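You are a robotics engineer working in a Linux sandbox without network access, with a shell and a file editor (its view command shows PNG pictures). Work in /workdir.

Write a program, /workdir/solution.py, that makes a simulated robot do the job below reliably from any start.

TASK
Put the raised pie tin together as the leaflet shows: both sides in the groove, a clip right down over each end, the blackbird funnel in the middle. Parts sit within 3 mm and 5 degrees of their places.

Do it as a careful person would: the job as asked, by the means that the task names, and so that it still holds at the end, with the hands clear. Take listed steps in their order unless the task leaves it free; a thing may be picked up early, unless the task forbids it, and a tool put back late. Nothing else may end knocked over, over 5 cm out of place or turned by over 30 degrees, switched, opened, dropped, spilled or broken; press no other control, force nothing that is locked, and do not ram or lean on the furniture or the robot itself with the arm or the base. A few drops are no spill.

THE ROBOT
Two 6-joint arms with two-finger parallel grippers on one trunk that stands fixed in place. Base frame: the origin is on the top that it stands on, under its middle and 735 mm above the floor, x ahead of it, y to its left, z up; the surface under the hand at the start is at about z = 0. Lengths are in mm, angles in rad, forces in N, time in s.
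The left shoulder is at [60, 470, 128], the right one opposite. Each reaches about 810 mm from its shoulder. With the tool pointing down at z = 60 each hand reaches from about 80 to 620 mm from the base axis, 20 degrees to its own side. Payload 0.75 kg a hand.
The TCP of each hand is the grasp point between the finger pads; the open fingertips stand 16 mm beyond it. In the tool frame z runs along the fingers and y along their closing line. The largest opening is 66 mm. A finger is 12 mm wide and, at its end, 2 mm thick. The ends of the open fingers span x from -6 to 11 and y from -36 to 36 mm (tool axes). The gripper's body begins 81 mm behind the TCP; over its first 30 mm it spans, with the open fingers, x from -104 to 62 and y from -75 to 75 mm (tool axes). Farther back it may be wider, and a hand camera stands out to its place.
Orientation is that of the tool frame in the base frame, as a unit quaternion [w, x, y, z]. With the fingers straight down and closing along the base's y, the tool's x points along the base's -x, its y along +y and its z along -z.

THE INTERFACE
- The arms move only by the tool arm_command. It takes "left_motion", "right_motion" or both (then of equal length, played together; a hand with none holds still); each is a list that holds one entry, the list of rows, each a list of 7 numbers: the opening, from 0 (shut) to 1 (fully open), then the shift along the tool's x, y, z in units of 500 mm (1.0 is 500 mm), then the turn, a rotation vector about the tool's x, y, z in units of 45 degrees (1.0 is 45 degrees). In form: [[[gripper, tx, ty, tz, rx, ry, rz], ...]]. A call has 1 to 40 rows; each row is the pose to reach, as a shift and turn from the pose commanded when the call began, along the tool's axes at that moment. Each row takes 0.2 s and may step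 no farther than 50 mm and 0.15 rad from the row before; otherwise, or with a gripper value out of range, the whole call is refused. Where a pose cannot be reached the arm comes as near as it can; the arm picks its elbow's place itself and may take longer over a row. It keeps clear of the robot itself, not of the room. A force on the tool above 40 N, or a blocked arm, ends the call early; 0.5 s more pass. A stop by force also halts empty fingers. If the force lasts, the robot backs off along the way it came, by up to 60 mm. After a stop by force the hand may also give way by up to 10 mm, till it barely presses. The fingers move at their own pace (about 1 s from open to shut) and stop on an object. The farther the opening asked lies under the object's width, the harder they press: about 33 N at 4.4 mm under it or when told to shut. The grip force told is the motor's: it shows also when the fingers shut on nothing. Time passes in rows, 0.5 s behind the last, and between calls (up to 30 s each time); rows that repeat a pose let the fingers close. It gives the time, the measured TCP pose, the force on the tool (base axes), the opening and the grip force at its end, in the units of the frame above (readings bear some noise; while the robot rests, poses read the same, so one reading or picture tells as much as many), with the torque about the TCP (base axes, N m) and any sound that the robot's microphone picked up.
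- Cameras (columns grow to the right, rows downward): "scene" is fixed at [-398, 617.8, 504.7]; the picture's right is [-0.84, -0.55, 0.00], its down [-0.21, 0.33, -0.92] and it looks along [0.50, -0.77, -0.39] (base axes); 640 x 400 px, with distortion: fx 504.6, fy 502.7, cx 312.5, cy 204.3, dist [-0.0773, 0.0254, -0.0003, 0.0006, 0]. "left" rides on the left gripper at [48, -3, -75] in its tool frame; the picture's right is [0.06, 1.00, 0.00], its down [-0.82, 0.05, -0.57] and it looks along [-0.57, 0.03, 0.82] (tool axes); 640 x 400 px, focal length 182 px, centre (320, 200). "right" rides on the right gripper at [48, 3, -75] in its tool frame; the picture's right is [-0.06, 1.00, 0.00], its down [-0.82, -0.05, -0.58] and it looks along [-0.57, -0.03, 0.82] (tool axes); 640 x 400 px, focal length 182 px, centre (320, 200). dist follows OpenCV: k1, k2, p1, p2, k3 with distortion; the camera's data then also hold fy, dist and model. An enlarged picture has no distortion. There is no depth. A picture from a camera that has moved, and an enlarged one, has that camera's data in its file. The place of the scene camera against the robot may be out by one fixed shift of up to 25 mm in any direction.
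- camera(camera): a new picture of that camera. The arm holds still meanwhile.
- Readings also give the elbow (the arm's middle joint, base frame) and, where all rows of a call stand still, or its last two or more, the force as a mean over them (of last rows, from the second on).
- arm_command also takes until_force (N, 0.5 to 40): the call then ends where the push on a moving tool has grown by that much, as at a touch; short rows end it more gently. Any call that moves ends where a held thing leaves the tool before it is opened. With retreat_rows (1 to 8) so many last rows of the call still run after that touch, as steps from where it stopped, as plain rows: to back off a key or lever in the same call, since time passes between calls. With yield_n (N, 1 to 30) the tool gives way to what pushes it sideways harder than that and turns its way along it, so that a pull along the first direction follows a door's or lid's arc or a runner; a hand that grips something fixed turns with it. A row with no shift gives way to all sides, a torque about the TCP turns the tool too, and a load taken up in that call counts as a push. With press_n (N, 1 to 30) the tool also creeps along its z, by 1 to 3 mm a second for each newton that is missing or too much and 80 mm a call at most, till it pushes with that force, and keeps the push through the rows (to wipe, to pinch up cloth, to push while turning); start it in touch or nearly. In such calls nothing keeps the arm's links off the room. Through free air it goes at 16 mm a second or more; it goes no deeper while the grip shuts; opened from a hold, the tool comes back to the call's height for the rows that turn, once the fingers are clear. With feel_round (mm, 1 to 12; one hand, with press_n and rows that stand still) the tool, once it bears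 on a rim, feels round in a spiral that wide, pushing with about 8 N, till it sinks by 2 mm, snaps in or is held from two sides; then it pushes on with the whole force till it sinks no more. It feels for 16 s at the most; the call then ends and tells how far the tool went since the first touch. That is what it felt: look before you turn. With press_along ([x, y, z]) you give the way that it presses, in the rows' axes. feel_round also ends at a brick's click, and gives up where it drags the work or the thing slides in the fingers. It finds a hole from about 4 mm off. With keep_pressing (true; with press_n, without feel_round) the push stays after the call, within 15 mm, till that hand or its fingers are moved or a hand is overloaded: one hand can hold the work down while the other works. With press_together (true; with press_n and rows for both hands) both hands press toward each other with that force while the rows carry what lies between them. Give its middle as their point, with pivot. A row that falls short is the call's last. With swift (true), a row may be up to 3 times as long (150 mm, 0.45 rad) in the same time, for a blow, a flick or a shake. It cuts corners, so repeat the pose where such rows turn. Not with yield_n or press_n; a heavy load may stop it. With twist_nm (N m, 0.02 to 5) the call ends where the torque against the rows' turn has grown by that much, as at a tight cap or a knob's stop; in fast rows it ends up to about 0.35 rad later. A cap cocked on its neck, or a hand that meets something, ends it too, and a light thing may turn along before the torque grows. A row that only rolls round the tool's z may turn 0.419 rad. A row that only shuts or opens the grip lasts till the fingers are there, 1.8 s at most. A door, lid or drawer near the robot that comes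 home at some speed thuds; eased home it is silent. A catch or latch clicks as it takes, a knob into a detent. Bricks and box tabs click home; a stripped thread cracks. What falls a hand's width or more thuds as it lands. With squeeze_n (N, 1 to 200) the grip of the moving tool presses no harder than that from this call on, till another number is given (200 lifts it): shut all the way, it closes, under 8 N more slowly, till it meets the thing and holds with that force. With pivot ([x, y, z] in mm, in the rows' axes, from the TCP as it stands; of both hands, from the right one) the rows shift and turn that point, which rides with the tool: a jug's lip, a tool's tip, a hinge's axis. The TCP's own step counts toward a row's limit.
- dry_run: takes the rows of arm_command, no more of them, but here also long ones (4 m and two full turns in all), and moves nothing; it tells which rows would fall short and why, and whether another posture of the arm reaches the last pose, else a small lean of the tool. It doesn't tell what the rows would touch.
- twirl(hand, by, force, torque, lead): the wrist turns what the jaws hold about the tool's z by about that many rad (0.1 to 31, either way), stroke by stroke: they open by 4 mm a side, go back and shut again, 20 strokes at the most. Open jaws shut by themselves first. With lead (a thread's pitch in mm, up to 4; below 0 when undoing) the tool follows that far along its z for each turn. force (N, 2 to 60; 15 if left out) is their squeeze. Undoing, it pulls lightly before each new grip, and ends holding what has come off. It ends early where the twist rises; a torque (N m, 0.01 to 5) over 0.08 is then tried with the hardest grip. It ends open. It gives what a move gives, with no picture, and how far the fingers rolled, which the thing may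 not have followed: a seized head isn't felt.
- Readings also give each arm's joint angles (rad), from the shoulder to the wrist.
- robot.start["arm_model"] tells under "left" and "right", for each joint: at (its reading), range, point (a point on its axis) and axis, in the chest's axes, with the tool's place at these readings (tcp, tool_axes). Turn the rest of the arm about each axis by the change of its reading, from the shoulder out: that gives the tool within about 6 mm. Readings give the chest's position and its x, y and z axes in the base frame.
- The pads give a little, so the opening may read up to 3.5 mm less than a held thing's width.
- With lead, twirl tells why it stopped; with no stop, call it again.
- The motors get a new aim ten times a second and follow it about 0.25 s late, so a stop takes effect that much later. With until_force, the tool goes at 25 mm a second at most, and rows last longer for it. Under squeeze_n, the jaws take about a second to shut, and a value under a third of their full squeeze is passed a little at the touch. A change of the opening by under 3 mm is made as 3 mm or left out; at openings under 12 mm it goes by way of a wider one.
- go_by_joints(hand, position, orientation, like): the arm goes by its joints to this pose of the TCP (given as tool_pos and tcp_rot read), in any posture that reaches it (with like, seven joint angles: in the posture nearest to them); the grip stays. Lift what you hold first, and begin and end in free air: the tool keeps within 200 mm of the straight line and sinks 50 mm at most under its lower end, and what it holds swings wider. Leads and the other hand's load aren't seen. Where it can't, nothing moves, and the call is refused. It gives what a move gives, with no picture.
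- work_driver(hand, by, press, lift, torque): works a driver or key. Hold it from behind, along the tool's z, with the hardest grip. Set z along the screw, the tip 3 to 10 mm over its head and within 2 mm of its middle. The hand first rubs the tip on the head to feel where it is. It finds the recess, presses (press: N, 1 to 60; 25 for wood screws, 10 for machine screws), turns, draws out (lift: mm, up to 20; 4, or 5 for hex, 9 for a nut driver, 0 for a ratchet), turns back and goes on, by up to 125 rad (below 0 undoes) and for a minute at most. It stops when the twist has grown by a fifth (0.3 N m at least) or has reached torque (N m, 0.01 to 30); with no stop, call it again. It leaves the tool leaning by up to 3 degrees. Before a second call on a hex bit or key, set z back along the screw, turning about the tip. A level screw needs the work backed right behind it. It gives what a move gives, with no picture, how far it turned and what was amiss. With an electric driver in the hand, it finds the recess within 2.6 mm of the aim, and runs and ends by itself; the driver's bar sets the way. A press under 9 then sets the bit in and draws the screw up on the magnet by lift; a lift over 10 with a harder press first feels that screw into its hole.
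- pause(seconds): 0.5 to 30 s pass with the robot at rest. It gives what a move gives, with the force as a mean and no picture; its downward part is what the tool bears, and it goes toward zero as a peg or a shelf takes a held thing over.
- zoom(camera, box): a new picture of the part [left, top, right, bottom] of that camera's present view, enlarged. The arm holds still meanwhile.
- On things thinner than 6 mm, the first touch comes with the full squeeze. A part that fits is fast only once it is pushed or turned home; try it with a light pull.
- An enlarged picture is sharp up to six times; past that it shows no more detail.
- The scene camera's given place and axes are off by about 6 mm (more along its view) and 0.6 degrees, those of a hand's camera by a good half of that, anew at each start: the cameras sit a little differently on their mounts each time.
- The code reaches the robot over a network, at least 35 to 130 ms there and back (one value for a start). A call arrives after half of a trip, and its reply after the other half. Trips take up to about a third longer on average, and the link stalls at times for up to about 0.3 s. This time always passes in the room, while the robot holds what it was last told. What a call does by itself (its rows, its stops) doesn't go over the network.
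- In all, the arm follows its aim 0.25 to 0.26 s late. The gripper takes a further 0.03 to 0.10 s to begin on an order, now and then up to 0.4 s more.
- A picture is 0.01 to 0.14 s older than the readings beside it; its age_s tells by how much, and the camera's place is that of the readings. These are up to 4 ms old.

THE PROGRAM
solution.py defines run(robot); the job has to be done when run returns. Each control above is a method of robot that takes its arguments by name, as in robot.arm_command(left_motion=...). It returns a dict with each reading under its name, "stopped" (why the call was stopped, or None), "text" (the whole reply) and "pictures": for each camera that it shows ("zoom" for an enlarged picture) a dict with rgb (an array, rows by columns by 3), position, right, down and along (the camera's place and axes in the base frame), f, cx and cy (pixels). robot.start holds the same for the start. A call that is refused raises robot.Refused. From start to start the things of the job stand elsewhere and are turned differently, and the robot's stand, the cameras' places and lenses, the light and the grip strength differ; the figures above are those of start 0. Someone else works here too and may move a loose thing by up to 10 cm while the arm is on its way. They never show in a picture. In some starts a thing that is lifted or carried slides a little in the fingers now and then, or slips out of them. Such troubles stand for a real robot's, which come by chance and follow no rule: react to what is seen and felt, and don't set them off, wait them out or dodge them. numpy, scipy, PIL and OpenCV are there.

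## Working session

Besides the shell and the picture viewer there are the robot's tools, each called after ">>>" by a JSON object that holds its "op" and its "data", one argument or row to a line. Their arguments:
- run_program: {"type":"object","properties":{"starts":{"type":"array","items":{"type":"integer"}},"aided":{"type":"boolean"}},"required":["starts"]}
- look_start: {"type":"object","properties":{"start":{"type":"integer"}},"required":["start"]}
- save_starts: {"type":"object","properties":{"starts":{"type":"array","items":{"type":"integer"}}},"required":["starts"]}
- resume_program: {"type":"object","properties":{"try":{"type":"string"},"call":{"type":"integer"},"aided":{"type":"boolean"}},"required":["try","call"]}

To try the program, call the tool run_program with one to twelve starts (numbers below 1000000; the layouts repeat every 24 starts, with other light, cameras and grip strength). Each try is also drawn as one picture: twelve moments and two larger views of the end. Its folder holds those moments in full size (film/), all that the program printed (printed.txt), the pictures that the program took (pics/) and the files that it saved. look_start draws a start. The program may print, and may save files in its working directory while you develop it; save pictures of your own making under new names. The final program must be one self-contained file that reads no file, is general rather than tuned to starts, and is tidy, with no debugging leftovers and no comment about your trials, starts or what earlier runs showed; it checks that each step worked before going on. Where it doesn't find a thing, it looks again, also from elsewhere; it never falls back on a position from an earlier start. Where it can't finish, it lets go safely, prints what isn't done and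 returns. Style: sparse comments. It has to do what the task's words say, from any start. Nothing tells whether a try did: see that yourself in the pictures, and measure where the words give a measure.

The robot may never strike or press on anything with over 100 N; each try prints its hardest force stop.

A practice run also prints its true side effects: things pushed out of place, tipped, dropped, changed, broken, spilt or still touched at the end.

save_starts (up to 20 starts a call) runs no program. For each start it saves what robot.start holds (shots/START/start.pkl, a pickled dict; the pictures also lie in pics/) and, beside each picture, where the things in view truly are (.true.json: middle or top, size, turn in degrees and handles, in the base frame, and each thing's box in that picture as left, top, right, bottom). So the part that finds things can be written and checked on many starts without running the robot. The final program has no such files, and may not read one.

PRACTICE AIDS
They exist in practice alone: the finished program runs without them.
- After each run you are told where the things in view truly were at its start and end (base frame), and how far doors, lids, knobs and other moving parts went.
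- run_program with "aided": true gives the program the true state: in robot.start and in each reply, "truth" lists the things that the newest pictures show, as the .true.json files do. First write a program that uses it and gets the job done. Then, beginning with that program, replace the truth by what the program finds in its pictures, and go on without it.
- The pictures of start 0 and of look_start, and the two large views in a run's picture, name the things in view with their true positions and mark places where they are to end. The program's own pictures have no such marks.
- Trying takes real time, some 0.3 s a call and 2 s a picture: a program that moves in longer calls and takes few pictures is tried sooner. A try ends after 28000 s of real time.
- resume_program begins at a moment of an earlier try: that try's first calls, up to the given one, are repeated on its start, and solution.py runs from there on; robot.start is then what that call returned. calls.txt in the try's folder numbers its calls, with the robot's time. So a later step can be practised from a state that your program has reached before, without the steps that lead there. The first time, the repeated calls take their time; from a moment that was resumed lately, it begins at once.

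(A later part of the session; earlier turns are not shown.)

```bash
cd /workdir && cat src/p5.py src/p6.py
```

```text
# ---------------------------------------------------------------- search

WORKSPACE = np.array([[-150, -540], [660, 540]])


def around(thing, reach):
    return thing.pose()[:2, 3] + [[-reach], [reach]]


def strip(xs, ys):
    return box(xs, ys, (0,))[:, :2]


def both_arcs(radius, count):
    half = arc(radius, 0, count)[0][:, :2]
    return np.vstack([half, -half])


def board(xs, z):
    return strip(xs, (-97 + 0.52 * z,))


# What a body looks like from above: (feature, height, points, weight).
LOOKS = {
    BASE: [("pale", 4, np.vstack([both_arcs(103, 10), both_arcs(75, 5)]), 0.5),
           ("pale", 4, both_arcs(118, 14), -0.5)],
    SIDE: [("ridge", 75, np.vstack([arc(WALL_RADIUS, 0, 20)[0][:, :2], strip((-98, -89, 89, 98), (0,))]), 0.9),
           ("ridge", 75, np.vstack([arc(WALL_RADIUS + d, 0, 8, 0.85)[0][:, :2] for d in (-11, 11)]), -0.3),
           ("pale", 75, np.vstack([arc(WALL_RADIUS + d, 0, 6, 0.85)[0][:, :2] for d in (-12, 12)]), -0.15)],
    HOLDER: [("pale", 10, strip(np.linspace(-49, 49, 7), (-19, 19)), 0.4),
             ("pale", 8, np.vstack([strip(np.linspace(-48, 48, 5), (-35, 35)), strip((-65, 65), (-18, 0, 18))]), -0.35),
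             ("yellow", 76, strip((-30, 30), (0,)), 0.25)],
    FUNNEL: [("yellow", 97, strip((0,), (0,)), 0.4), ("dark", 50, 36 * circle(10)[:, :2], -0.24)]
    + [("dark", z, strip((0,), (0,)), 0.12) for z in (30, 50, 70)],
    FALLEN_SIDE: [("pale", z, strip((-x, x), ys), weight) for x, z in ((20, 3), (55, 20), (90, 49))
                  for ys, weight in (((-28, 0, 28), 0.17), ((-48, 48), -0.13))]
    + [("pale", 49, strip((-113, 113), (-25, 0, 25)), -0.1)],
    LEAFLET: [("pale", z, board(np.linspace(-200, 200, 9), z), 0.15) for z in (20, 70)]
    + [("pale", z, board((-222, 222), z), -0.15) for z in (20, 70)]
    + [("pale", 0, strip(np.linspace(-200, 200, 9), (-112,)), -0.4)],
}
BEAK = [("yellow", 93.5, np.vstack([strip((-1.6, 1.6), (-0.5, 6.8)), strip((0,), (-2, 5.5))]), 0.3),
        ("yellow", 96, strip((0,), (-0.8, 9.1)), 0.15), ("yellow", 98, strip((0,), (-1.2, 10.6)), 0.1),
        ("yellow", 82.3, strip((-10.4, 10.4), (0, 2)), 0.15),
        ("yellow", 93, np.vstack([strip((-4.8, 4.8), (-2, 2, 6, 10)), strip((0,), (-5.5,))]), -0.3)]
LEAST_SCORE = {BASE: 0.5, SIDE: 0.5, HOLDER: 0.45, FUNNEL: 0.35, LEAFLET: 0.74, FALLEN_SIDE: 0.5}


def features(picture):
    """Maps from -1 (absent) to 1 (present) over a whole picture, and where the robot isn't in the way."""
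    colours = picture.colours
    warm, red = warmth(colours), cv2.GaussianBlur(colours[..., 0], (0, 0), 0.6)
    background = cv2.morphologyEx(red, cv2.MORPH_OPEN, np.ones((5, 5)))
    maps = {"pale": ramp(warm, 0.07, 0.15) * ramp(red, 0.5, 0.8),
            "ridge": ramp((red - background) / (background + 0.2), 0.05, 0.35),
            "yellow": ramp(warm, 0.36, 0.5),
            "table": ramp(colours[..., 2] / (colours[..., 1] + 0.01), 0.82, 0.92),
            "dark": ramp(colours[..., 2], 0.7, 0.45)}
    pixels = np.stack(np.meshgrid(*(np.arange(4, n, 8) for n in picture.size)), -1)
    rays = np.dstack([(pixels - picture.centre) / picture.f, np.ones(pixels.shape[:2])]).reshape(-1, 3)
    hidden = np.zeros(len(rays), bool)
    for body, T in picture.robot():
        back = inverse(T)
        hidden |= body.hides(back[:3, 3], apply(back, 500 * rays), 2.0)
    free = cv2.resize(1.0 - hidden.reshape(pixels.shape[:2]), tuple(picture.size), interpolation=cv2.INTER_NEAREST)
    return {name: (2 * m - 1).astype(np.float32) for name, m in maps.items()}, free.astype(np.float32)


def top_view(pictures, name, z, grid):
    """A feature on a level plane, averaged over the pictures."""
    total = weights = 0
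    for picture in pictures:
        picture.features = picture.features or features(picture)
        maps, free = picture.features
        eye = picture.pose()
        points = apply(inverse(eye), np.dstack([grid, np.full(grid.shape[:2], z)]))
        pixels = picture.project(points).astype(np.float32)
        steepness = (eye[2, 3] - z) / np.linalg.norm(points, axis=-1)
        weight = cv2.remap(free, pixels, None, cv2.INTER_NEAREST) * (points[..., 2] > 15) * ramp(steepness, 0.3, 0.6)
        image = maps[name]
        if name in ("ridge", "yellow"):
            image = cv2.dilate(image, np.ones((3, 3)))
        total, weights = total + weight * cv2.remap(image, pixels, None, cv2.INTER_LINEAR), weights + weight
    return (total / (weights + 0.2)).astype(np.float32)


def room_edge(pictures, side):
    """How far the arms may go to one side: a wall may stand just beyond the table's end."""
    ys = np.arange(578, 700, 4.0)
    grid = np.stack(np.meshgrid(np.arange(200, 320, 10.0), side * ys, indexing="ij"), -1)
    table = np.median(top_view(pictures, "table", 0, grid), 0) > 0.1
    return side * (ys[np.argmin([*table[:-1], False])] + 22)


def likely_poses(look, pictures, region, cell=3.0, count=8):
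    """The best (score, pose) of something that stands on the table."""
    border = int(max(np.linalg.norm(points, axis=1).max() for _, _, points, _ in look) / cell) + 1
    xs, ys = (np.arange(low - border * cell, high + border * cell, cell) for low, high in region.T)
    grid = np.stack(np.meshgrid(xs, ys, indexing="ij"), -1)
    layers = [(top_view(pictures, name, z, grid), points, weight) for name, z, points, weight in look]
    n, m = len(xs) - 2 * border, len(ys) - 2 * border
    best, yaws = np.full((n, m), -1.0), np.zeros((n, m))
    for yaw in np.arange(0, 360, 3) * DEG:
        score = 0
        for layer, points, weight in layers:
            cells = (points @ rot_z(yaw)[:2, :2].T / cell).round().astype(int) + border
            score = score + weight / len(cells) * sum(layer[i:i + n, j:j + m] for i, j in cells)
        yaws[score > best] = yaw
        best = np.maximum(best, score)
    best, found = cv2.GaussianBlur(best, (0, 0), 0.7), []
    for _ in range(count):
        i, j = np.unravel_index(best.argmax(), best.shape)
        found.append((best[i, j], pose([*grid[i + border, j + border], 0], rot_z(yaws[i, j]))))
        best[max(0, i - 10):i + 11, max(0, j - 10):j + 11] = -1
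    return found


# ---------------------------------------------------------------- scene

class Scene:
    """What the robot knows of the things on the table, and how pictures add to it."""

    def __init__(self, robot):
        self.robot, self.graph, self.rng = robot, Graph(), np.random.default_rng(0)
        self.hands = [Hand(robot, name, self.graph) for name in ("left", "right")]
        self.hands[0].other, self.hands[1].other = self.hands[::-1]
        self.things = [Thing(name, body, self.graph) for name, body in (
            ("base", BASE), ("clip holder", HOLDER), ("side", SIDE), ("side", SIDE), ("leaflet", LEAFLET),
            ("funnel", FUNNEL), ("clip", CLIP), ("clip", CLIP))]
        self.base, self.holder, _, _, self.leaflet, self.funnel, *self.clips = self.things
        self.room, self.leeway, self.beak_known = np.array([[-200, -600, 0], [590, 600, 1000.0]]), 4, False

    def solids(self, *without):
        return [(t.body, t.pose()) for t in self.things if t.known() and t not in without] + [(POLE, np.eye(4))]

    def shoot(self, hand, points=None):
        """A picture from a hand, enlarged around the given points."""
        if points is not None:
            corner, size = framing(apply(inverse(hand.tool() @ hand.mount.pose()), points))
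            if size[0] < 0.8 * FRAME[0]:
                reply = self.robot.zoom(camera=hand.name, box=[int(v) for v in (*corner, *(corner + size))])
                return Picture(hand, reply["pictures"]["zoom"])
        picture = Picture(hand, self.robot.camera(camera=hand.name)["pictures"][hand.name])
        if hand.width > FULL_OPENING - 1:
            self.record(picture, picture.chain[:-1], self.match(picture, FINGERTIPS, picture.chain[:-1], []))
        return picture

    def match(self, picture, body, chain, blockers):
        T, covariance = self.graph.predict(picture.chain, chain)
        return Match(picture, body, T, covariance + np.diag(spread(0.3, 0.1) ** 2), blockers, self.rng)

    def match_thing(self, picture, thing):
        to_camera = inverse(picture.pose())
        blockers = picture.robot() + [(body, to_camera @ T) for body, T in self.solids(thing)]
        return self.match(picture, thing.body, picture.chain_to(thing), blockers)

    def record(self, picture, chain, match):
        if match.good:
            self.graph.sightings.append((picture.chain, chain, match))
            self.graph.solve()
        return match.good

    def sight(self, picture, thing, earlier=()):
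        """Whether the picture shows the thing at or near its pose; None if it can't tell.
        If it isn't quite there, the earlier pictures of the same state are fitted again."""
        match = self.match_thing(picture, thing)
        if not match.in_view:
            return None
        if found := self.follow_up(picture, thing, match):
            shifted, guess = found
            thing.loosen(*guess)
            self.record(picture, picture.chain_to(thing), shifted)
            for old in earlier:
                self.record(old, old.chain_to(thing), self.match_thing(old, thing))
            return True
        if match.surprise < 4.5 and self.record(picture, picture.chain_to(thing), match):
            return True
        return False if len(match.edges) >= 30 and match.share < 0.45 else None

    def follow_up(self, picture, thing, match):
        """A clearly better match, with its guess, if the thing has shifted or slid."""
        guesses, options = [(5, 5)] if match.share < 0.8 or match.surprise > 4.5 else [], []
        if guesses and thing.body is SIDE and thing.parent is not self.base:
            guesses += [(3, 3, 0, slide) for slide in (-28, -20, -13, -7, 7, 13, 20, 28)]
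        if thing.parent and match.share < 0.55:
            guesses += [(12, 12)] + [(5, 5, drop) for drop in (12, 24, 36) if isinstance(thing.parent, Hand)]
        for guess in guesses:
            before = thing.link
            thing.loosen(*guess)
            shifted = self.match_thing(picture, thing)
            thing.link = before
            self.graph.drop_last()
            convincing = shifted.good and (shifted.count >= 55 or shifted.count >= 28 and shifted.share > 0.72)
            better = shifted.share > match.share + 0.18 and shifted.count > match.count
            if convincing and (better or match.surprise > 4.5 and shifted.share > match.share - 0.02):
                options.append((shifted, guess))
        return max(options, key=lambda option: option[0].count * option[0].share ** 3, default=None)

    def face_beak(self, picture):
        """Finds which way the funnel is turned, from a close picture of its beak."""
        score, T = likely_poses(BEAK, [picture], around(self.funnel, 25), 0.5, 1)[0]
        self.beak_known = score > 0.45
        if self.beak_known:
            self.funnel.put(None, T, 3, 5)
            self.sight(picture, self.funnel)

    def confirm(self, thing, pictures, best_share=0.0):
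        """Fits a newly found thing in all pictures; keeps that only if most show it, and one that well."""
        before, waiting, shares = len(self.graph.sightings), list(pictures), []
        while waiting:
            matches = [(self.match_thing(p, thing), p) for p in waiting]
            waiting = [p for match, p in matches if match.in_view]
            match, picture = max(matches, key=lambda pair: pair[0].good * pair[0].count * pair[0].share ** 4)
            if not self.record(picture, thing.chain(), match):
                break
            waiting.remove(picture)
            shares.append(match.share)
        if max(shares, default=0) > best_share and len(shares) >= len(waiting) / 2:
            return True
        del self.graph.sightings[before:]
        self.graph.solve()
        return False

    def candidates(self, thing, pictures, region):
        """Likely (body, pose) of a thing, best first; one that was lost may look worse, a side lie on its back."""
        lost, found = thing.last is not None and len(pictures) > 2, []
        for body in [SIDE, FALLEN_SIDE] if lost and thing.kind is SIDE else [thing.body]:
            for score, T in likely_poses(LOOKS[body], pictures, region):
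                if body in (BASE, HOLDER, FALLEN_SIDE) and thing.last is not None and (inverse(thing.last) @ T)[0, 0] < 0:
                    T = T @ pose(R=rot_z(np.pi))
                if score > LEAST_SCORE[body] * (0.5 if lost and body is not FUNNEL else 1):
                    found.append((score / LEAST_SCORE[body], body, T @ ON_ITS_BACK if body is FALLEN_SIDE else T))
        return [option[1:] for option in sorted(found, key=lambda option: -option[0])]

    def locate(self, thing, pictures, region=WORKSPACE):
        """Searches the pictures for a thing on the table; if it isn't found, its pose stays."""
        before, thing.link = (thing.body, thing.level, thing.link), None
        taken = self.solids() + [hand.bodies()[-1] for hand in self.hands]
        for body, T in self.candidates(thing, pictures, region):
            room = np.min([other.clearances(apply(inverse(B) @ T, body.points)) for other, B in taken], 0)
            if (room < 6).mean() < 0.25:
                thing.body, thing.level = body, body is not FALLEN_SIDE and (thing.last is None or room.min() > 2)
                thing.put(None, T, *((12, 8) if body is BASE else (4, 5)))
                if body in (LEAFLET, FUNNEL) or self.confirm(thing, pictures):
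                    self.beak_known &= thing is not self.funnel
                    return
        thing.body, thing.level, thing.link = before

    def review(self, picture):
        """Checks all things against a whole picture, and looks nearby for any that has left its place."""
        for thing in self.things:
            if thing.known() and len(thing.body.edges) and (thing.body is not FUNNEL or self.beak_known):
                if self.sight(picture, thing) is False and thing.parent is None:
                    thing.last = thing.pose()
                    self.locate(thing, [picture], around(thing, 120))
```

```bash
cd /workdir && cat src/p7.py
```

```text
# ---------------------------------------------------------------- planning

ROOF = 130.0
TRAVEL_GAP = 18.0


def raised(T, height):
    return pose(height * Z) @ T


def backed(T, height=ROOF):
    """A tool pose drawn back along its fingers till their tips are at this height."""
    return T @ pose(min(0, (apply(T, 16 * Z)[2] - height) / max(-T[2, 2], 0.5)) * Z)


def stance(hand, position, yaw, pitch):
    """Joints for a pose that is mirrored between the hands; angles in degrees."""
    R = rot_z(-hand.side * yaw * DEG) @ rot_y(pitch * DEG) @ DOWN
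    return hand.backward(pose(np.multiply(position, [1, hand.side, 1]), R))


def home(hand):
    return stance(hand, (255, 440, 245), 6, 0)


def reachable(hand, poses, jump=0.6):
    """Joints for a row of tool poses, or None if one is out of reach or the wrist flips."""
    path = []
    for T in poses:
        path.append(hand.joints(T))
        if path[-1] is None or np.abs(path[-1] - path[-2:][0]).max() > jump:
            return None
    return path


def straight(hand, start, goal, give=0):
    """Joints along a line; the goal may lean by so many degrees to come within reach."""
    axis = unit(np.cross(goal[:3, 3] - hand.shoulder, Z))
    for lean in sorted(range(-give, give + 1), key=abs):
        end = pose(goal[:3, 3], turn(lean * DEG * axis) @ goal[:3, :3])
        if hand.joints(end) is not None:
            count = int(distance(start, end) / 12 + np.linalg.norm(to_twist(inverse(start) @ end)[3:]) / 0.1) + 1
            poses = [between(start, end, (k + 1) / count) for k in range(count)]
            return reachable(hand, [T for T in poses if hand.joints(T) is not None])
    return None


def strain(path):
    """A cost for joints that come near their limits or stretch the arm."""
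    q = np.array(path)
    stretch = (UPPER_ARM + FOREARM) * (np.cos((LOWEST[2] - BEND) / 2) - np.cos((q[:, 2] - BEND) / 2))
    return 30 / (min(stretch.min(), 200 * (q - LOWEST).min(), 200 * (HIGHEST - q).min()) + 2)


def find_way(start, goal, scale, rounds, rng, free, bounds=None):
    """Free states from start to goal, by two random trees and short cuts, or None."""
    low, high = np.minimum(start, goal) - 0.45 * scale, np.maximum(start, goal) + 0.45 * scale
    for axis, limits in (bounds or {}).items():
        low[axis], high[axis] = limits

    def leg(a, b):
        return list(np.linspace(a, b, int(20 * np.linalg.norm((b - a) / scale)) + 2)[1:])

    def grow(tree, target):
        way = min(tree, key=lambda way: np.linalg.norm((way[-1] - target) / scale))
        tree.append(way + list(itertools.takewhile(free, leg(way[-1], target))))
        return tree[-1][-1]

    trees = [[[start]], [[goal]]]
    for k in range(rounds):
        reached = grow(trees[k % 2], rng.uniform(low, high) if k else goal)
        if np.array_equal(grow(trees[1 - k % 2], reached), reached):
            way = trees[0][-1] + trees[1][-1][-2::-1]
            for _ in range(40 if k else 0):
                a, b = np.sort(rng.choice(len(way), 2, replace=False))
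                if all(free(state) for state in leg(way[a], way[b])[:-1]):
                    way[a + 1:b + 1] = leg(way[a], way[b])
            return way
    return None


class Space:
    """The room that a hand has, with what it holds; bare, it leaves out the load and the other arm."""

    def __init__(self, scene, hand, without=(), bare=False):
        self.hand, self.rng, self.room, self.leeway = hand, scene.rng, scene.room, scene.leeway
        self.solids = scene.solids(hand.held, *without)
        self.other = hand.other.bodies()[-1 if bare else 0:]
        self.load = [(hand.held.body, hand.held.link.pose())] if hand.held and not bare else []

    def clearance(self, q, opening=None, floor=0.0):
        parts = self.hand.bodies(q, opening)
        load = [(body, parts[2][1] @ T) for body, T in self.load]
        points = np.vstack([apply(T, body.corners) for body, T in load + parts[:6]])
        lowest = points[:-len(LIMBS[1].corners), 2].min() - floor
        return min(lowest, (points - self.room[0]).min(), (self.room[1] - points).min(), gap(parts[:6], self.solids),
                   gap(load, self.solids + self.other) - 10, gap(load, parts[5:]),
                   gap(parts[:4], [parts[5], (KEEP_OUT, parts[6][1])]) + self.leeway,
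                   gap(parts[:6], self.other) - 20)

    def test(self, goal, floor, least):
        """A test of joints for their distance from things, which may be less near the start and the goal."""
        ends = [(self.hand.forward(self.hand.q), self.clearance(self.hand.q, floor=floor)),
                (self.hand.forward(goal), max(self.clearance(goal, floor=floor), -4))]

        def free(q):
            return q is not None and self.clearance(q, floor=floor) >= min(
                least, *(clear - 2 + 0.1 * distance(self.hand.forward(q), end) for end, clear in ends))
        return free

    def route(self, goal, rounds=200, gaps=(TRAVEL_GAP, 9, 2)):
        """A path that stays above everything loose, or None."""
        low, high = np.minimum(LOWEST - 0.05, self.hand.q), np.maximum(HIGHEST + 0.05, self.hand.q)
        for least in gaps:
            free = self.test(goal, 0 if self.load else ROOF - TRAVEL_GAP - 5, least)
            way = find_way(self.hand.q, goal, np.array([1, 1.2, 1.6, 3, 2.5, 4]), rounds, self.rng,
                           lambda q: np.array_equal(q, q.clip(low, high)) and free(q))
            if way is not None:
                return way
        return None

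    def carry(self, goal):
        """A path that keeps the load upright, and low if it can, or None."""
        hand, grasp = self.hand, inverse(self.load[0][1])
        ends = [hand.tool(q) @ self.load[0][1] for q in (hand.q, goal)]
        if tilt(ends[0]) > 30 * DEG:
            return self.route(goal)
        start, end = (np.array([*T[:3, 3], heading(T)]) for T in ends)
        rolled = goal - hand.q
        end[3] += 2 * np.pi * round((rolled[0] - rolled[5] + start[3] - end[3]) / (2 * np.pi))

        def joints(state):
            return hand.joints(pose(state[:3], rot_z(state[3])) @ grasp)

        for headroom, least in ((20, TRAVEL_GAP), (20, 11), (135, TRAVEL_GAP), (135, 6)):
            free = self.test(goal, 0, least)
            way = find_way(start, end, np.array([400, 400, 250, 4]), 150, self.rng,
                           lambda state: free(joints(state)), {2: (36, max(start[2], end[2], 30) + headroom)})
            if way is not None:
                return [joints(state) for state in way[:-1]] + [goal]
        return self.route(goal)


class Handling:
    """How one kind of part is taken, where it belongs on the base and how well it has to sit there."""

    def __init__(self, grips, leans, lift, openings, widths, bite=(0, 0, 0),
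                 places=(), points=(), entry=6, aside=0, push=8, play=None, limits=None):
        self.grasps = [(pose(point, rot_z(yaw * DEG) @ DOWN @ rot_y(lean * DEG)) @ inverse(pose(bite)), cost + (lean / 25) ** 2)
                       for point, yaw, cost in grips for lean in np.unique([leans, np.negative(leans)])]
        self.places, self.points, self.lift, self.aside = places, np.array(points, float), lift, aside
        self.entry, self.hover, self.widths, self.push = entry, entry + 24, widths, push
        self.clear = self.hover + (places[0][0][2, 3] if places else 0)
        self.play, self.limits, (self.approach, self.release) = play, limits, openings

    def staging(self, place):
        return raised(place, self.hover) @ pose(self.aside * Y)

    def taking(self, hand, T, grasp):
        return reachable(hand, [backed(T @ grasp), T @ grasp, raised(T @ grasp, self.lift)], 1.5)

    def giving(self, hand, T, grasp):
        return reachable(hand, [backed(T @ grasp), T @ grasp, raised(T @ grasp, self.hover),
                                raised(self.staging(T) @ grasp, 4)], 1.5)


def wall_point(angle):
    return WALL_RADIUS * rot_z(angle * DEG) @ Y + [0, -ARC_CENTRE, SIDE_HEIGHT - 3]


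def turned(position):
    return [pose(position, rot_z(angle)) for angle in (0, np.pi)]


# Each place lists the poses that fill it.
HANDLING = {
    FUNNEL: Handling([((0, 0, 38), yaw, 0) for yaw in range(0, 360, 15)], (0, 10, 20, 30, 40),
                     lift=26, openings=(58, 52), widths=(26, 36),
                     places=[turned(ISLAND_TOP * Z)], points=[(0, 0, 0)],
                     play=((0.4, 0.4, 0.3), (0.3, 0.3, 3)), limits=(2.2, 3.0)),
    SIDE: Handling([(wall_point(a), a + flip, abs(a) / 10) for a in range(-45, 46, 15) for flip in (0, 180)],
                   (0, 8, 16, 24, 32), lift=23, openings=(24, 14), widths=(0.5, 6),
                   places=[[T] for T in turned(GROOVE_FLOOR * Z)], points=[(-75, 8, 0), (0, 48, 0), (75, 8, 0)],
                   entry=7, aside=30, push=9, play=((1.3, 0.7, 0.2), (0.2, 0.2, 1.0)), limits=(2.2, 1.3)),
    CLIP: Handling([((0, 0, 62), yaw, 0) for yaw in (0, 180)] + [((0, 0, 65), yaw, 1.5) for yaw in (90, 270)],
                   (0, 8, 16, 24, 30, 36, 42, 48), lift=66, openings=(32, 28), widths=(6, 18), bite=(3, 0, 4),
                   places=[turned((x, 0, GROOVE_FLOOR + SIDE_HEIGHT - SLOT_DEPTH)) for x in (-CLIP_PLACE, CLIP_PLACE)],
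                   points=[(0, 0, 0)], entry=SLOT_DEPTH, push=22, play=((1.0, 0.8, 0.8), (1, 1.2, 1.2)), limits=(2.0, 3.5)),
    FALLEN_SIDE: Handling([(wall_point(a), a + flip, 0) for a in (-50, -46, 46, 50) for flip in (0, 180)],
                          (44, 50, 56), lift=45, openings=(16, 14), widths=(0.5, 7), bite=(3, 0, 4)),
}


def giving_cost(space, handling, give):
    tight = min(space.clearance(q, handling.release) for q in give)
    return 6 / (tight + 1) if tight > 0.5 else np.inf


def plan_transfer(scene, thing, start, goals, failed=()):
    """The best (cost, hand, grasp) to bring a thing from one pose to any of some others."""
    handling, options = HANDLING[thing.body], []
    for hand, (grasp, cost) in itertools.product(scene.hands, handling.grasps):
        take = handling.taking(hand, start, grasp)
        for give in filter(None, (handling.giving(hand, T, grasp) for T in goals if take)):
            total = cost + strain(take + give) + 0.2 * np.abs(take[1] - give[1]) @ [4, 2, 2, 1, 1, 1]
            total += 3 * sum(hand is other and grasp is tried for other, tried in failed)
            options.append((total, hand, grasp, take, give))
    best = np.inf, None, None
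    for total, hand, grasp, take, give in sorted(options, key=lambda option: option[0]):
        if total > best[0]:
            break
        space = Space(scene, hand, [thing], bare=True)
        clear = min(space.clearance(q, opening) - margin for q, opening, margin
                    in zip(take, (FULL_OPENING, handling.approach, handling.approach), (5, 0, 0)))
        if clear > 3 and (total := total + 12 / clear + giving_cost(space, handling, give)) < best[0]:
            best = total, hand, grasp
    return best


def plan_delivery(scene, hand, parent, places):
    """The one of these places on a parent that the hand can best bring its load to, or None."""
    handling, grasp = HANDLING[hand.held.body], inverse(hand.held.link.pose())
    space, best, least = Space(scene, hand, bare=True), None, np.inf
    for place in places:
        give = handling.giving(hand, frame(parent) @ place, grasp)
        if give and (cost := strain(give) + giving_cost(space, handling, give)) < least:
            best, least = place, cost
    return best


def resting_places(scene, thing, goals):
    """Where a thing can be put down meanwhile, as (parent, places); from there it can go on to one of the goals."""
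    if thing.body is CLIP:
        for blade in BLADES:
            if not any(clip.parent is scene.holder and distance(clip.link.pose(), blade) < 20 for clip in scene.clips):
                yield scene.holder, turned(blade[:3, 3])
        return
    solids = scene.solids(thing) + [hand.bodies()[-1] for hand in scene.hands]
    for _ in range(250):
        T = pose([*scene.rng.uniform((120, -350), (360, 350)), 0], rot_z(scene.rng.uniform(0, 2 * np.pi)))
        if gap([(thing.body, T), (thing.body, HANDLING[thing.body].staging(T))], solids) > 30:
            if not goals or plan_transfer(scene, thing, T, goals)[0] < 9:
                yield None, [T]


def doubt(covariance, points):
    """The largest standard deviation among a body's points."""
    moves = np.array([adjoint(pose(-point))[:3] for point in points])
    return np.sqrt(np.einsum("nij,jk,nik->n", moves, covariance, moves).max())


def viewpoints(scene, hand, target):
    """Joints from which a hand's camera looks at the target, between its fingers or past them."""
    yield hand.q
    for azimuth, slope, reach, slant in itertools.product(range(0, 360, 20), (22, 35, 50), (230, 330, 450), (12, 45)):
        facing = rot_z((azimuth + scene.rng.uniform(0, 20)) * DEG)
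        eye = target - reach * facing @ rot_y(slope * DEG) @ X
        R = facing @ rot_y((slope + slant - 90) * DEG) @ DOWN
        q = hand.joints(pose(eye - R @ hand.mount.pose()[:3, 3], R))
        if q is not None:
            yield q


def foresee(scene, hand, q, things, focus):
    """The equations that a picture from these joints should give."""
    chain = [Stance(hand, q), hand.drift, hand.mount]
    to_camera = inverse(chain_pose(chain))
    corner, size = framing(apply(to_camera, focus))
    f, rows = FOCUS * FRAME[0] / size[0], [np.zeros((1, len(scene.graph.covariance)))]
    robot = hand.bodies(q)[:2] + hand.other.bodies()

    def covers(points):
        pixels = points[:, :2] / np.maximum(points[:, 2:], 1) * FOCUS + FRAME / 2 - corner
        return ((pixels > 0) & (pixels < size)).all(1)

    for thing in things:
        T, slopes = scene.graph.relative(chain, thing.chain())
        edges = visible_edges(thing.body, T, [(b, to_camera @ B) for b, B in robot + scene.solids(thing)], covers)
        if len(edges) >= 20:
            points, _, J = edge_geometry(edges, T, f)
            weights = 0.6 * edge_weights(f / points[:, 2])
            rows.append(condense(J, 0 * weights, weights, model_doubt(thing.body, edges, T))[0] @ slopes)
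    return np.vstack(rows)


def plan_view(scene, hand, origin, thing, points, things, focus, avoid=()):
    """A path to where a picture tells most about the thing's points, as seen from the origin."""
    space, graph, options = Space(scene, hand), scene.graph, []
    J = graph.relative(origin.chain(), thing.chain())[1]
    spread_out = graph.covariance @ J.T
    for q in viewpoints(scene, hand, focus.mean(0)):
        fresh = all(distance(hand.forward(q), hand.forward(old)) > 50 for old in avoid)
        if fresh and space.clearance(q, floor=ROOF - 25) > 22:
            H = foresee(scene, hand, q, things, focus)
            gained = H @ spread_out
            left = J @ spread_out - gained.T @ np.linalg.solve(H @ graph.covariance @ H.T + np.eye(len(H)), gained)
            options.append((doubt(left, points) * (1 + 0.03 * np.abs(q - hand.q).sum()), q))
    for _, q in sorted(options, key=lambda option: option[0])[:6]:
        path = space.route(q, 40, [TRAVEL_GAP])
        if path is not None:
            return path
    return None
```

```bash
cd /workdir && cat src/p2.py; cat dev/lc.py
```

```text
# ---------------------------------------------------------------- shapes

BRIGHT, ON_TABLE, DARK, WARM, RIDGE, STEP = range(6)
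EDGE = np.dtype([("point", float, 3), ("tangent", float, 3), ("outward", float, 3),
                 ("faces", float, (2, 3)), ("kind", int), ("outline", bool)])


def creases(corners, spacing):
    """Points along a convex piece's edges, with their direction and the two faces that meet there."""
    hull = ConvexHull(corners)
    for face, neighbours in enumerate(hull.neighbors):
        for k, other in enumerate(neighbours):
            faces = hull.equations[[face, other], :3]
            if other > face and faces[0] @ faces[1] < 0.99999:
                a, b = hull.points[np.delete(hull.simplices[face], k)]
                count = max(1, round(np.linalg.norm(b - a) / spacing))
                for share in (np.arange(count) + 0.5) / count:
                    yield a + share * (b - a), unit(b - a), faces


def outline(corners, kind, spacing, keep=lambda point: True, outermost=True):
    """Edges that show where they bound a convex piece; the outermost must bound the whole body too."""
    return [(point, tangent, unit(faces.sum(0)), faces, kind, outermost)
            for point, tangent, faces in creases(corners, spacing) if keep(point)]


def line(points, outward, kind, facing=None):
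    """A fixed edge; with facing, it shows only from that side."""
    points = np.asarray(points, float)
    outward = np.broadcast_to(outward, points.shape)
    faces = [(Z, -Z)] * len(points) if facing is None else [(n, 0 * n) for n in facing]
    return [(p, t, o, f, kind, False)
            for p, t, o, f in zip(points, unit(np.gradient(points, axis=0)), outward, faces)]


def box(xs, ys, zs):
    return np.array(list(itertools.product(xs, ys, zs)), float)


def circle(count):
    angles = np.arange(count) * 2 * np.pi / count
    return np.stack([np.cos(angles), np.sin(angles), 0 * angles], 1)


def lathe(profile, count=20):
    return np.vstack([radius * circle(count) + z * Z for z, radius in profile])


class Body:
    """Convex pieces, for clearance and hiding, and the edges that a camera can fit, true to the given error."""

    def __init__(self, pieces, edges=(), spacing=14, least_share=0.65, error=0.12):
        planes = [np.unique(ConvexHull(p).equations.round(4), axis=0) for p in pieces]
        self.planes = np.vstack(planes)
        self.firsts = np.cumsum([0] + [len(p) for p in planes[:-1]])
        self.pieces, self.corners = pieces, np.vstack(pieces)
        points = np.vstack([self.corners] + [[c[0] for c in creases(p, spacing)] for p in pieces])
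        self.points = points[np.unique((points / 5).round(), axis=0, return_index=True)[1]]
        self.centre = (self.corners.min(0) + self.corners.max(0)) / 2
        self.radius = np.linalg.norm(self.corners - self.centre, axis=1).max()
        self.edges, self.least_share, self.error = np.array(list(edges), EDGE), least_share, error

    def clearances(self, points):
        heights = points @ self.planes[:, :3].T + self.planes[:, 3]
        return np.maximum.reduceat(heights, self.firsts, axis=1).min(1)

    def clearance(self, points):
        return self.clearances(points[np.linalg.norm(points - self.centre, axis=1) < self.radius + FAR]).min(initial=FAR)

    def hides(self, eye, points, margin=0.0, beyond=-2.0):
        """Which lines of sight meet the body, up to so far beyond their points."""
        start = self.planes[:, :3] @ eye + self.planes[:, 3] - margin
        closing = (eye - points) @ self.planes[:, :3].T
        crossing = start / np.where(np.abs(closing) < 1e-9, 1e-9, closing)
        enter = np.maximum.reduceat(np.where(closing > -1e-9, crossing, 0), self.firsts, axis=1)
        leave = np.minimum.reduceat(np.where(closing > -1e-9, np.inf, crossing), self.firsts, axis=1)
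        end = 1 + beyond / np.linalg.norm(eye - points, axis=1)
        return (np.maximum(enter, 0) < np.minimum(leave, end[:, None])).any(1)


FAR = 50.0


def gap(these, those):
    """The least clearance between two lists of (body, pose), up to FAR."""
    least = FAR
    for (a, A), (b, B) in itertools.product(these, those):
        if np.linalg.norm(apply(A, a.centre) - apply(B, b.centre)) < a.radius + b.radius + least:
            T = inverse(B) @ A
            least = min(least, b.clearance(apply(T, a.points)), a.clearance(apply(inverse(T), b.points)))
    return least


ARC_CENTRE, WALL_RADIUS, PLATE_RADIUS = 42.67, 90.6, 109.1
GROOVE_FLOOR, ISLAND_TOP, RING_TOP = 4.0, 11.0, 17.0
SIDE_HEIGHT, FLANGE_END, CLIP_PLACE = 75.0, 102.0, 90.0
SLOT_DEPTH, CLIP_HEIGHT, BLADE_TOP = 50.0, 68.0, 66.0
BLADES = [pose((x, 0, BLADE_TOP - SLOT_DEPTH)) for x in (30, -30)]


def arc(radius, z, count, share=1.0):
    """One of the two curves of the tin's oval, and its outward directions."""
    angles = np.arccos(ARC_CENTRE / radius) * share * np.linspace(-1, 1, count)
    outward = np.stack([np.sin(angles), np.cos(angles), 0 * angles], 1)
    return radius * outward + [0, -ARC_CENTRE, z], outward


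def oval(radius, heights, count=11):
    half = np.vstack([arc(radius, z, count)[0] for z in heights])
    return np.vstack([half, half * [-1, -1, 1]])


def make_base():
    points, outward = arc(PLATE_RADIUS, 3.7, 70, 0.98)
    edges = [e for flip in ([1, 1, 1], [-1, -1, 1]) for e in line(points * flip, outward * flip, ON_TABLE)]
    return Body([oval(PLATE_RADIUS, (0, GROOVE_FLOOR)), oval(96.5, (1, ISLAND_TOP)),
                 lathe([(1, 20.3), (RING_TOP, 20.3)], 10)], edges, least_share=0.8)


def make_side():
    inner, outer = (arc(WALL_RADIUS + d, 0, 11, s)[0] for d, s in ((-1.1, 1), (1.1, 0.975)))
    sections = [np.vstack([inner[k:k + 2], outer[k:k + 2]]) for k in range(10)]
    edges = line(arc(WALL_RADIUS, SIDE_HEIGHT - 0.2, 56, 0.94)[0], Z, RIDGE)
    heights = np.arange(5, 72, 6)
    for s in (-1, 1):
        sections += [box((79 * s, FLANGE_END * s), (0, 2.4), (0,)), box((99 * s, FLANGE_END * s), (0, 4.8), (0,))]
        edges += outline(np.vstack([sections[-1], sections[-1] + SIDE_HEIGHT * Z]), STEP, 6, lambda p: 3 < p[2] < 72)
        for offset, z, kind in ((0.8, 1.2, STEP), (0.6, 2.5, RIDGE)):
            foot, outward = arc(WALL_RADIUS + offset * s, z, 18, 0.92)
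            edges += line(foot, -Z, kind, facing=s * outward - 0.2 * Z)
        along = s * np.arange(83, 99, 2.5)
        edges += line([(x, 1.0, SIDE_HEIGHT - 0.2) for x in along], Z, RIDGE)
        for y, normal in ((0, -Y), (2.4, Y)):
            edges += line([(x, y, 0) for x in along[::2]], -Z, STEP, facing=[normal - 0.2 * Z] * 4)
        edges += line([(s * 79, 0, z) for z in heights], X, STEP, facing=[-Y] * len(heights))
    return Body([np.vstack([p, p + SIDE_HEIGHT * Z]) for p in sections], edges, least_share=0.55, error=0.3)


def make_fallen_side():
    """A side that lies on its back shows its bright inner face."""
    edges = []
    for s, z in ((-1, 0), (1, SIDE_HEIGHT)):
        rim, outward = arc(WALL_RADIUS, z, 24, 0.95)
        edges += line(rim, s * Z, BRIGHT, facing=-outward)
        edges += line([(s * FLANGE_END, 0, z) for z in range(5, 72, 6)], s * X, BRIGHT, facing=[-Y] * 12)
        for end in (-1, 1):
            edges += line([(end * x, 0, z) for x in (84, 91, 98)], s * Z, BRIGHT, facing=[-Y] * 3)
    return Body(SIDE.pieces, edges, least_share=0.55, error=0.6)


def make_funnel():
    trunk = lathe([(0, 16.2), (30, 16.5), (45, 16), (56, 13.5), (70, 9.8)])
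    head = lathe([(69, 9.8), (77, 10), (83, 9.7), (89, 7.5), (91.5, 3)], 12)
    edges = outline(trunk, DARK, 4, lambda p: 15 < p[2] < 69) + outline(head, DARK, 3, lambda p: 70 < p[2] < 89)
    edges += outline(trunk, STEP, 4, lambda p: 1 < p[2] < 11)
    for z, outward, kind in ((0, -Z, STEP), (12, Z, BRIGHT)):
        edges += line(16.2 * circle(32) + z * Z, outward, kind, facing=circle(32) - 0.03 * Z)
    beak = [apply(pose(root, turn(lean * DEG * X)), lathe([(0, 3.1), (length, 0.4)], 12))
            for root, lean, length in (((0, -0.2, 91.9), 7.5, 10.8), ((0, 5, 90.4), -37, 11.9))]
    eye = lathe([(-0.8, 0.7), (0, 1.8), (0.8, 0.7)], 8)[:, [2, 0, 1]]
    for piece in beak + [eye + [x, 1.1, 82] for x in (-10, 10)]:
        edges += outline(piece, WARM, 1.4, outermost=False)
    return Body([trunk, head, *beak], edges, least_share=0.52, error=0.25)


def make_clip():
    def prism(section):
        return np.array([(x, y, z) for x in (-4.5, 4.5) for y, z in section], float)

    half = [(5.4, SLOT_DEPTH), (8, 56.5), (8, 63), (6, 66.5), (2.5, CLIP_HEIGHT)]
    pieces = [prism([(s * y, z) for y, z in half for s in (-1, 1)])]
    prong = [(5, 0), (6.9, 0), (5.4, SLOT_DEPTH), (2.8, SLOT_DEPTH), (2.8, 6)]
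    pieces += [prism([(s * y, z) for y, z in prong]) for s in (-1, 1)]
    return Body(pieces, [e for p in pieces for e in outline(p, WARM, 2.5)], spacing=8, error=0.3)


def make_holder():
    plate = box((-55, 55), (-25, 25), (0, 10))
    blades = [box((x - 8, x + 8), (-2.4, 2.4), (1, BLADE_TOP)) for x in (-30, 30)]
    return Body([plate, *blades], outline(plate, WARM, 4))


def make_finger(s):
    """The finger on side s of the tool's y, with its pad at y = 0."""
    sections = [((-1.5, 8), 2, 16), ((-6, 11), 7, 0), ((-14, 21), 31, -42), ((-16, 24), 36, -81)]
    return Body([np.vstack([box(xs, (0, s * thickness), (z,)) for xs, thickness, z in sections])], spacing=9)


def make_fingertips():
    """The outline of the fully open fingers as their own camera sees it."""
    edges = []
    for s in (-1, 1):
        for a, b, outward in FINGER_LINES:
            edges += line(np.linspace(a, b, 8) * [1, s, 1], np.multiply(outward, [1, s, 1]), DARK)
    return Body([box((-1, 1), (-1, 1), (-200, -199))], edges)


FINGER_LINES = [((7, 33.05, 16), (-0.5, 33.05, 16), (0, -1, 1)),
                ((-2, 33.3, 14), (-5.5, 33.6, -4), (-1, -1, 0)),
                ((9.2, 35.5, 14), (16.8, 47, -19), (1, 0, 0))]

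BASE, SIDE, FUNNEL, CLIP, HOLDER = make_base(), make_side(), make_funnel(), make_clip(), make_holder()
FALLEN_SIDE, ON_ITS_BACK = make_fallen_side(), pose((0, -37.5, 49), turn(-90 * DEG * X))
LEAFLET = Body([np.vstack([box((-210, 210), (-97, 97), (0,)), box((-210, 210), (36, 46), (265,))])], spacing=30)
FINGERS, FINGERTIPS = {s: make_finger(s) for s in (-1, 1)}, make_fingertips()
PALM = Body([box((-38, 38), (-75, 75), (-111, -81)), box((-106, -30), (-25, 25), (-152, -102)),
             box((-34, 34), (-34, 34), (-228, -111))], spacing=20)
LENS = Body([box((34, 62), (-16, 16), (-95, -66))])
LIMBS = [Body([box((-32, 32), (-36, 36), (-20, 310))], spacing=35),
         Body([box((-16, 16), (-36, 36), (-20, 316)), box((-16, 90), (-36, 36), (275, 320))], spacing=35)]
POLE = Body([lathe([(0, 48), (95, 48)], 10), lathe([(90, 36), (135, 30)], 8),
             np.vstack([lathe([(100, 24)], 8), lathe([(700, 24)], 8) - 170 * X])], spacing=30)
PEDESTAL = Body([lathe([(0, 108), (16, 108)], 8), lathe([(0, 76), (160, 70)], 8),
                 box((-190, -60), (-55, 55), (0, 75))], spacing=30)
KEEP_OUT = Body([lathe([(0, 132), (82, 132)], 16), lathe([(0, 78), (155, 78)], 10)], spacing=30)
"""crops of lying clips in the surveys after a drop"""
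from off import *
ims=[]
for run in sys.argv[1:]:
    d=glob.glob(f'/workdir/runs/{run}')[0];L=pickle.load(open(d+'/log.pkl','rb'));row=[]
    k0=[int(l.split()[0]) for l in open(d+'/trace.txt') if 'TROUBLE' in l and('drop' in l or 'slipped' in l)][0];e0=None
    for n,k,r in L[k0:k0+20]:
        if n=='camera':
            for e in r['truth']:
                if e['name']=='copper clip' and e['tilt']>20:
                    e0=e;p=list(r['pictures'].values())[0];c=apply(inverse(camera_pose(p)),e['centre']);u=c[:2]/c[2]*p['f']+[p['cx'],p['cy']]
                    im=cv2.getRectSubPix(p['rgb'],(90,90),tuple(u));row.append(cv2.resize(im,(225,225),interpolation=cv2.INTER_CUBIC))
    print(run,e0 and {k:e0[k] for k in('centre','yaw','tilt','size')},len(row));row=(row+[np.zeros((225,225,3),np.uint8)]*6)[:6];ims.append(np.hstack(row))
cv2.imwrite('/tmp/m.png',np.vstack(ims)[...,::-1])
```

```bash
cd /workdir/dev && ls ../runs | tail -40 && python lc.py 029_start402 026_start209 026_start210
```

```text
026_start209
026_start210
026_start211
027_start300
027_start301
027_start302
027_start303
027_start304
027_start305
027_start306
027_start307
027_start308
027_start309
027_start310
027_start311
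028_start211
028_start212
028_start213
028_start214
028_start215
028_start216
028_start217
028_start218
028_start219
028_start303
028_start308
029_start303
029_start400
029_start401
029_start402
029_start403
029_start404
029_start405
029_start406
029_start407
029_start408
029_start409
029_start410
r014_start2
rp
029_start402 {'centre': [55.0, -237.0, 17.0], 'yaw': 96.0, 'tilt': 90, 'size': [9.0, 16.0, 68.0]} 9
026_start209 {'centre': [184.0, -55.0, 5.0], 'yaw': 105.0, 'tilt': 90, 'size': [9.0, 16.0, 68.0]} 9
026_start210 {'centre': [209.0, -129.0, 7.0], 'yaw': 109.0, 'tilt': 93, 'size': [9.0, 16.0, 68.0]} 8
```

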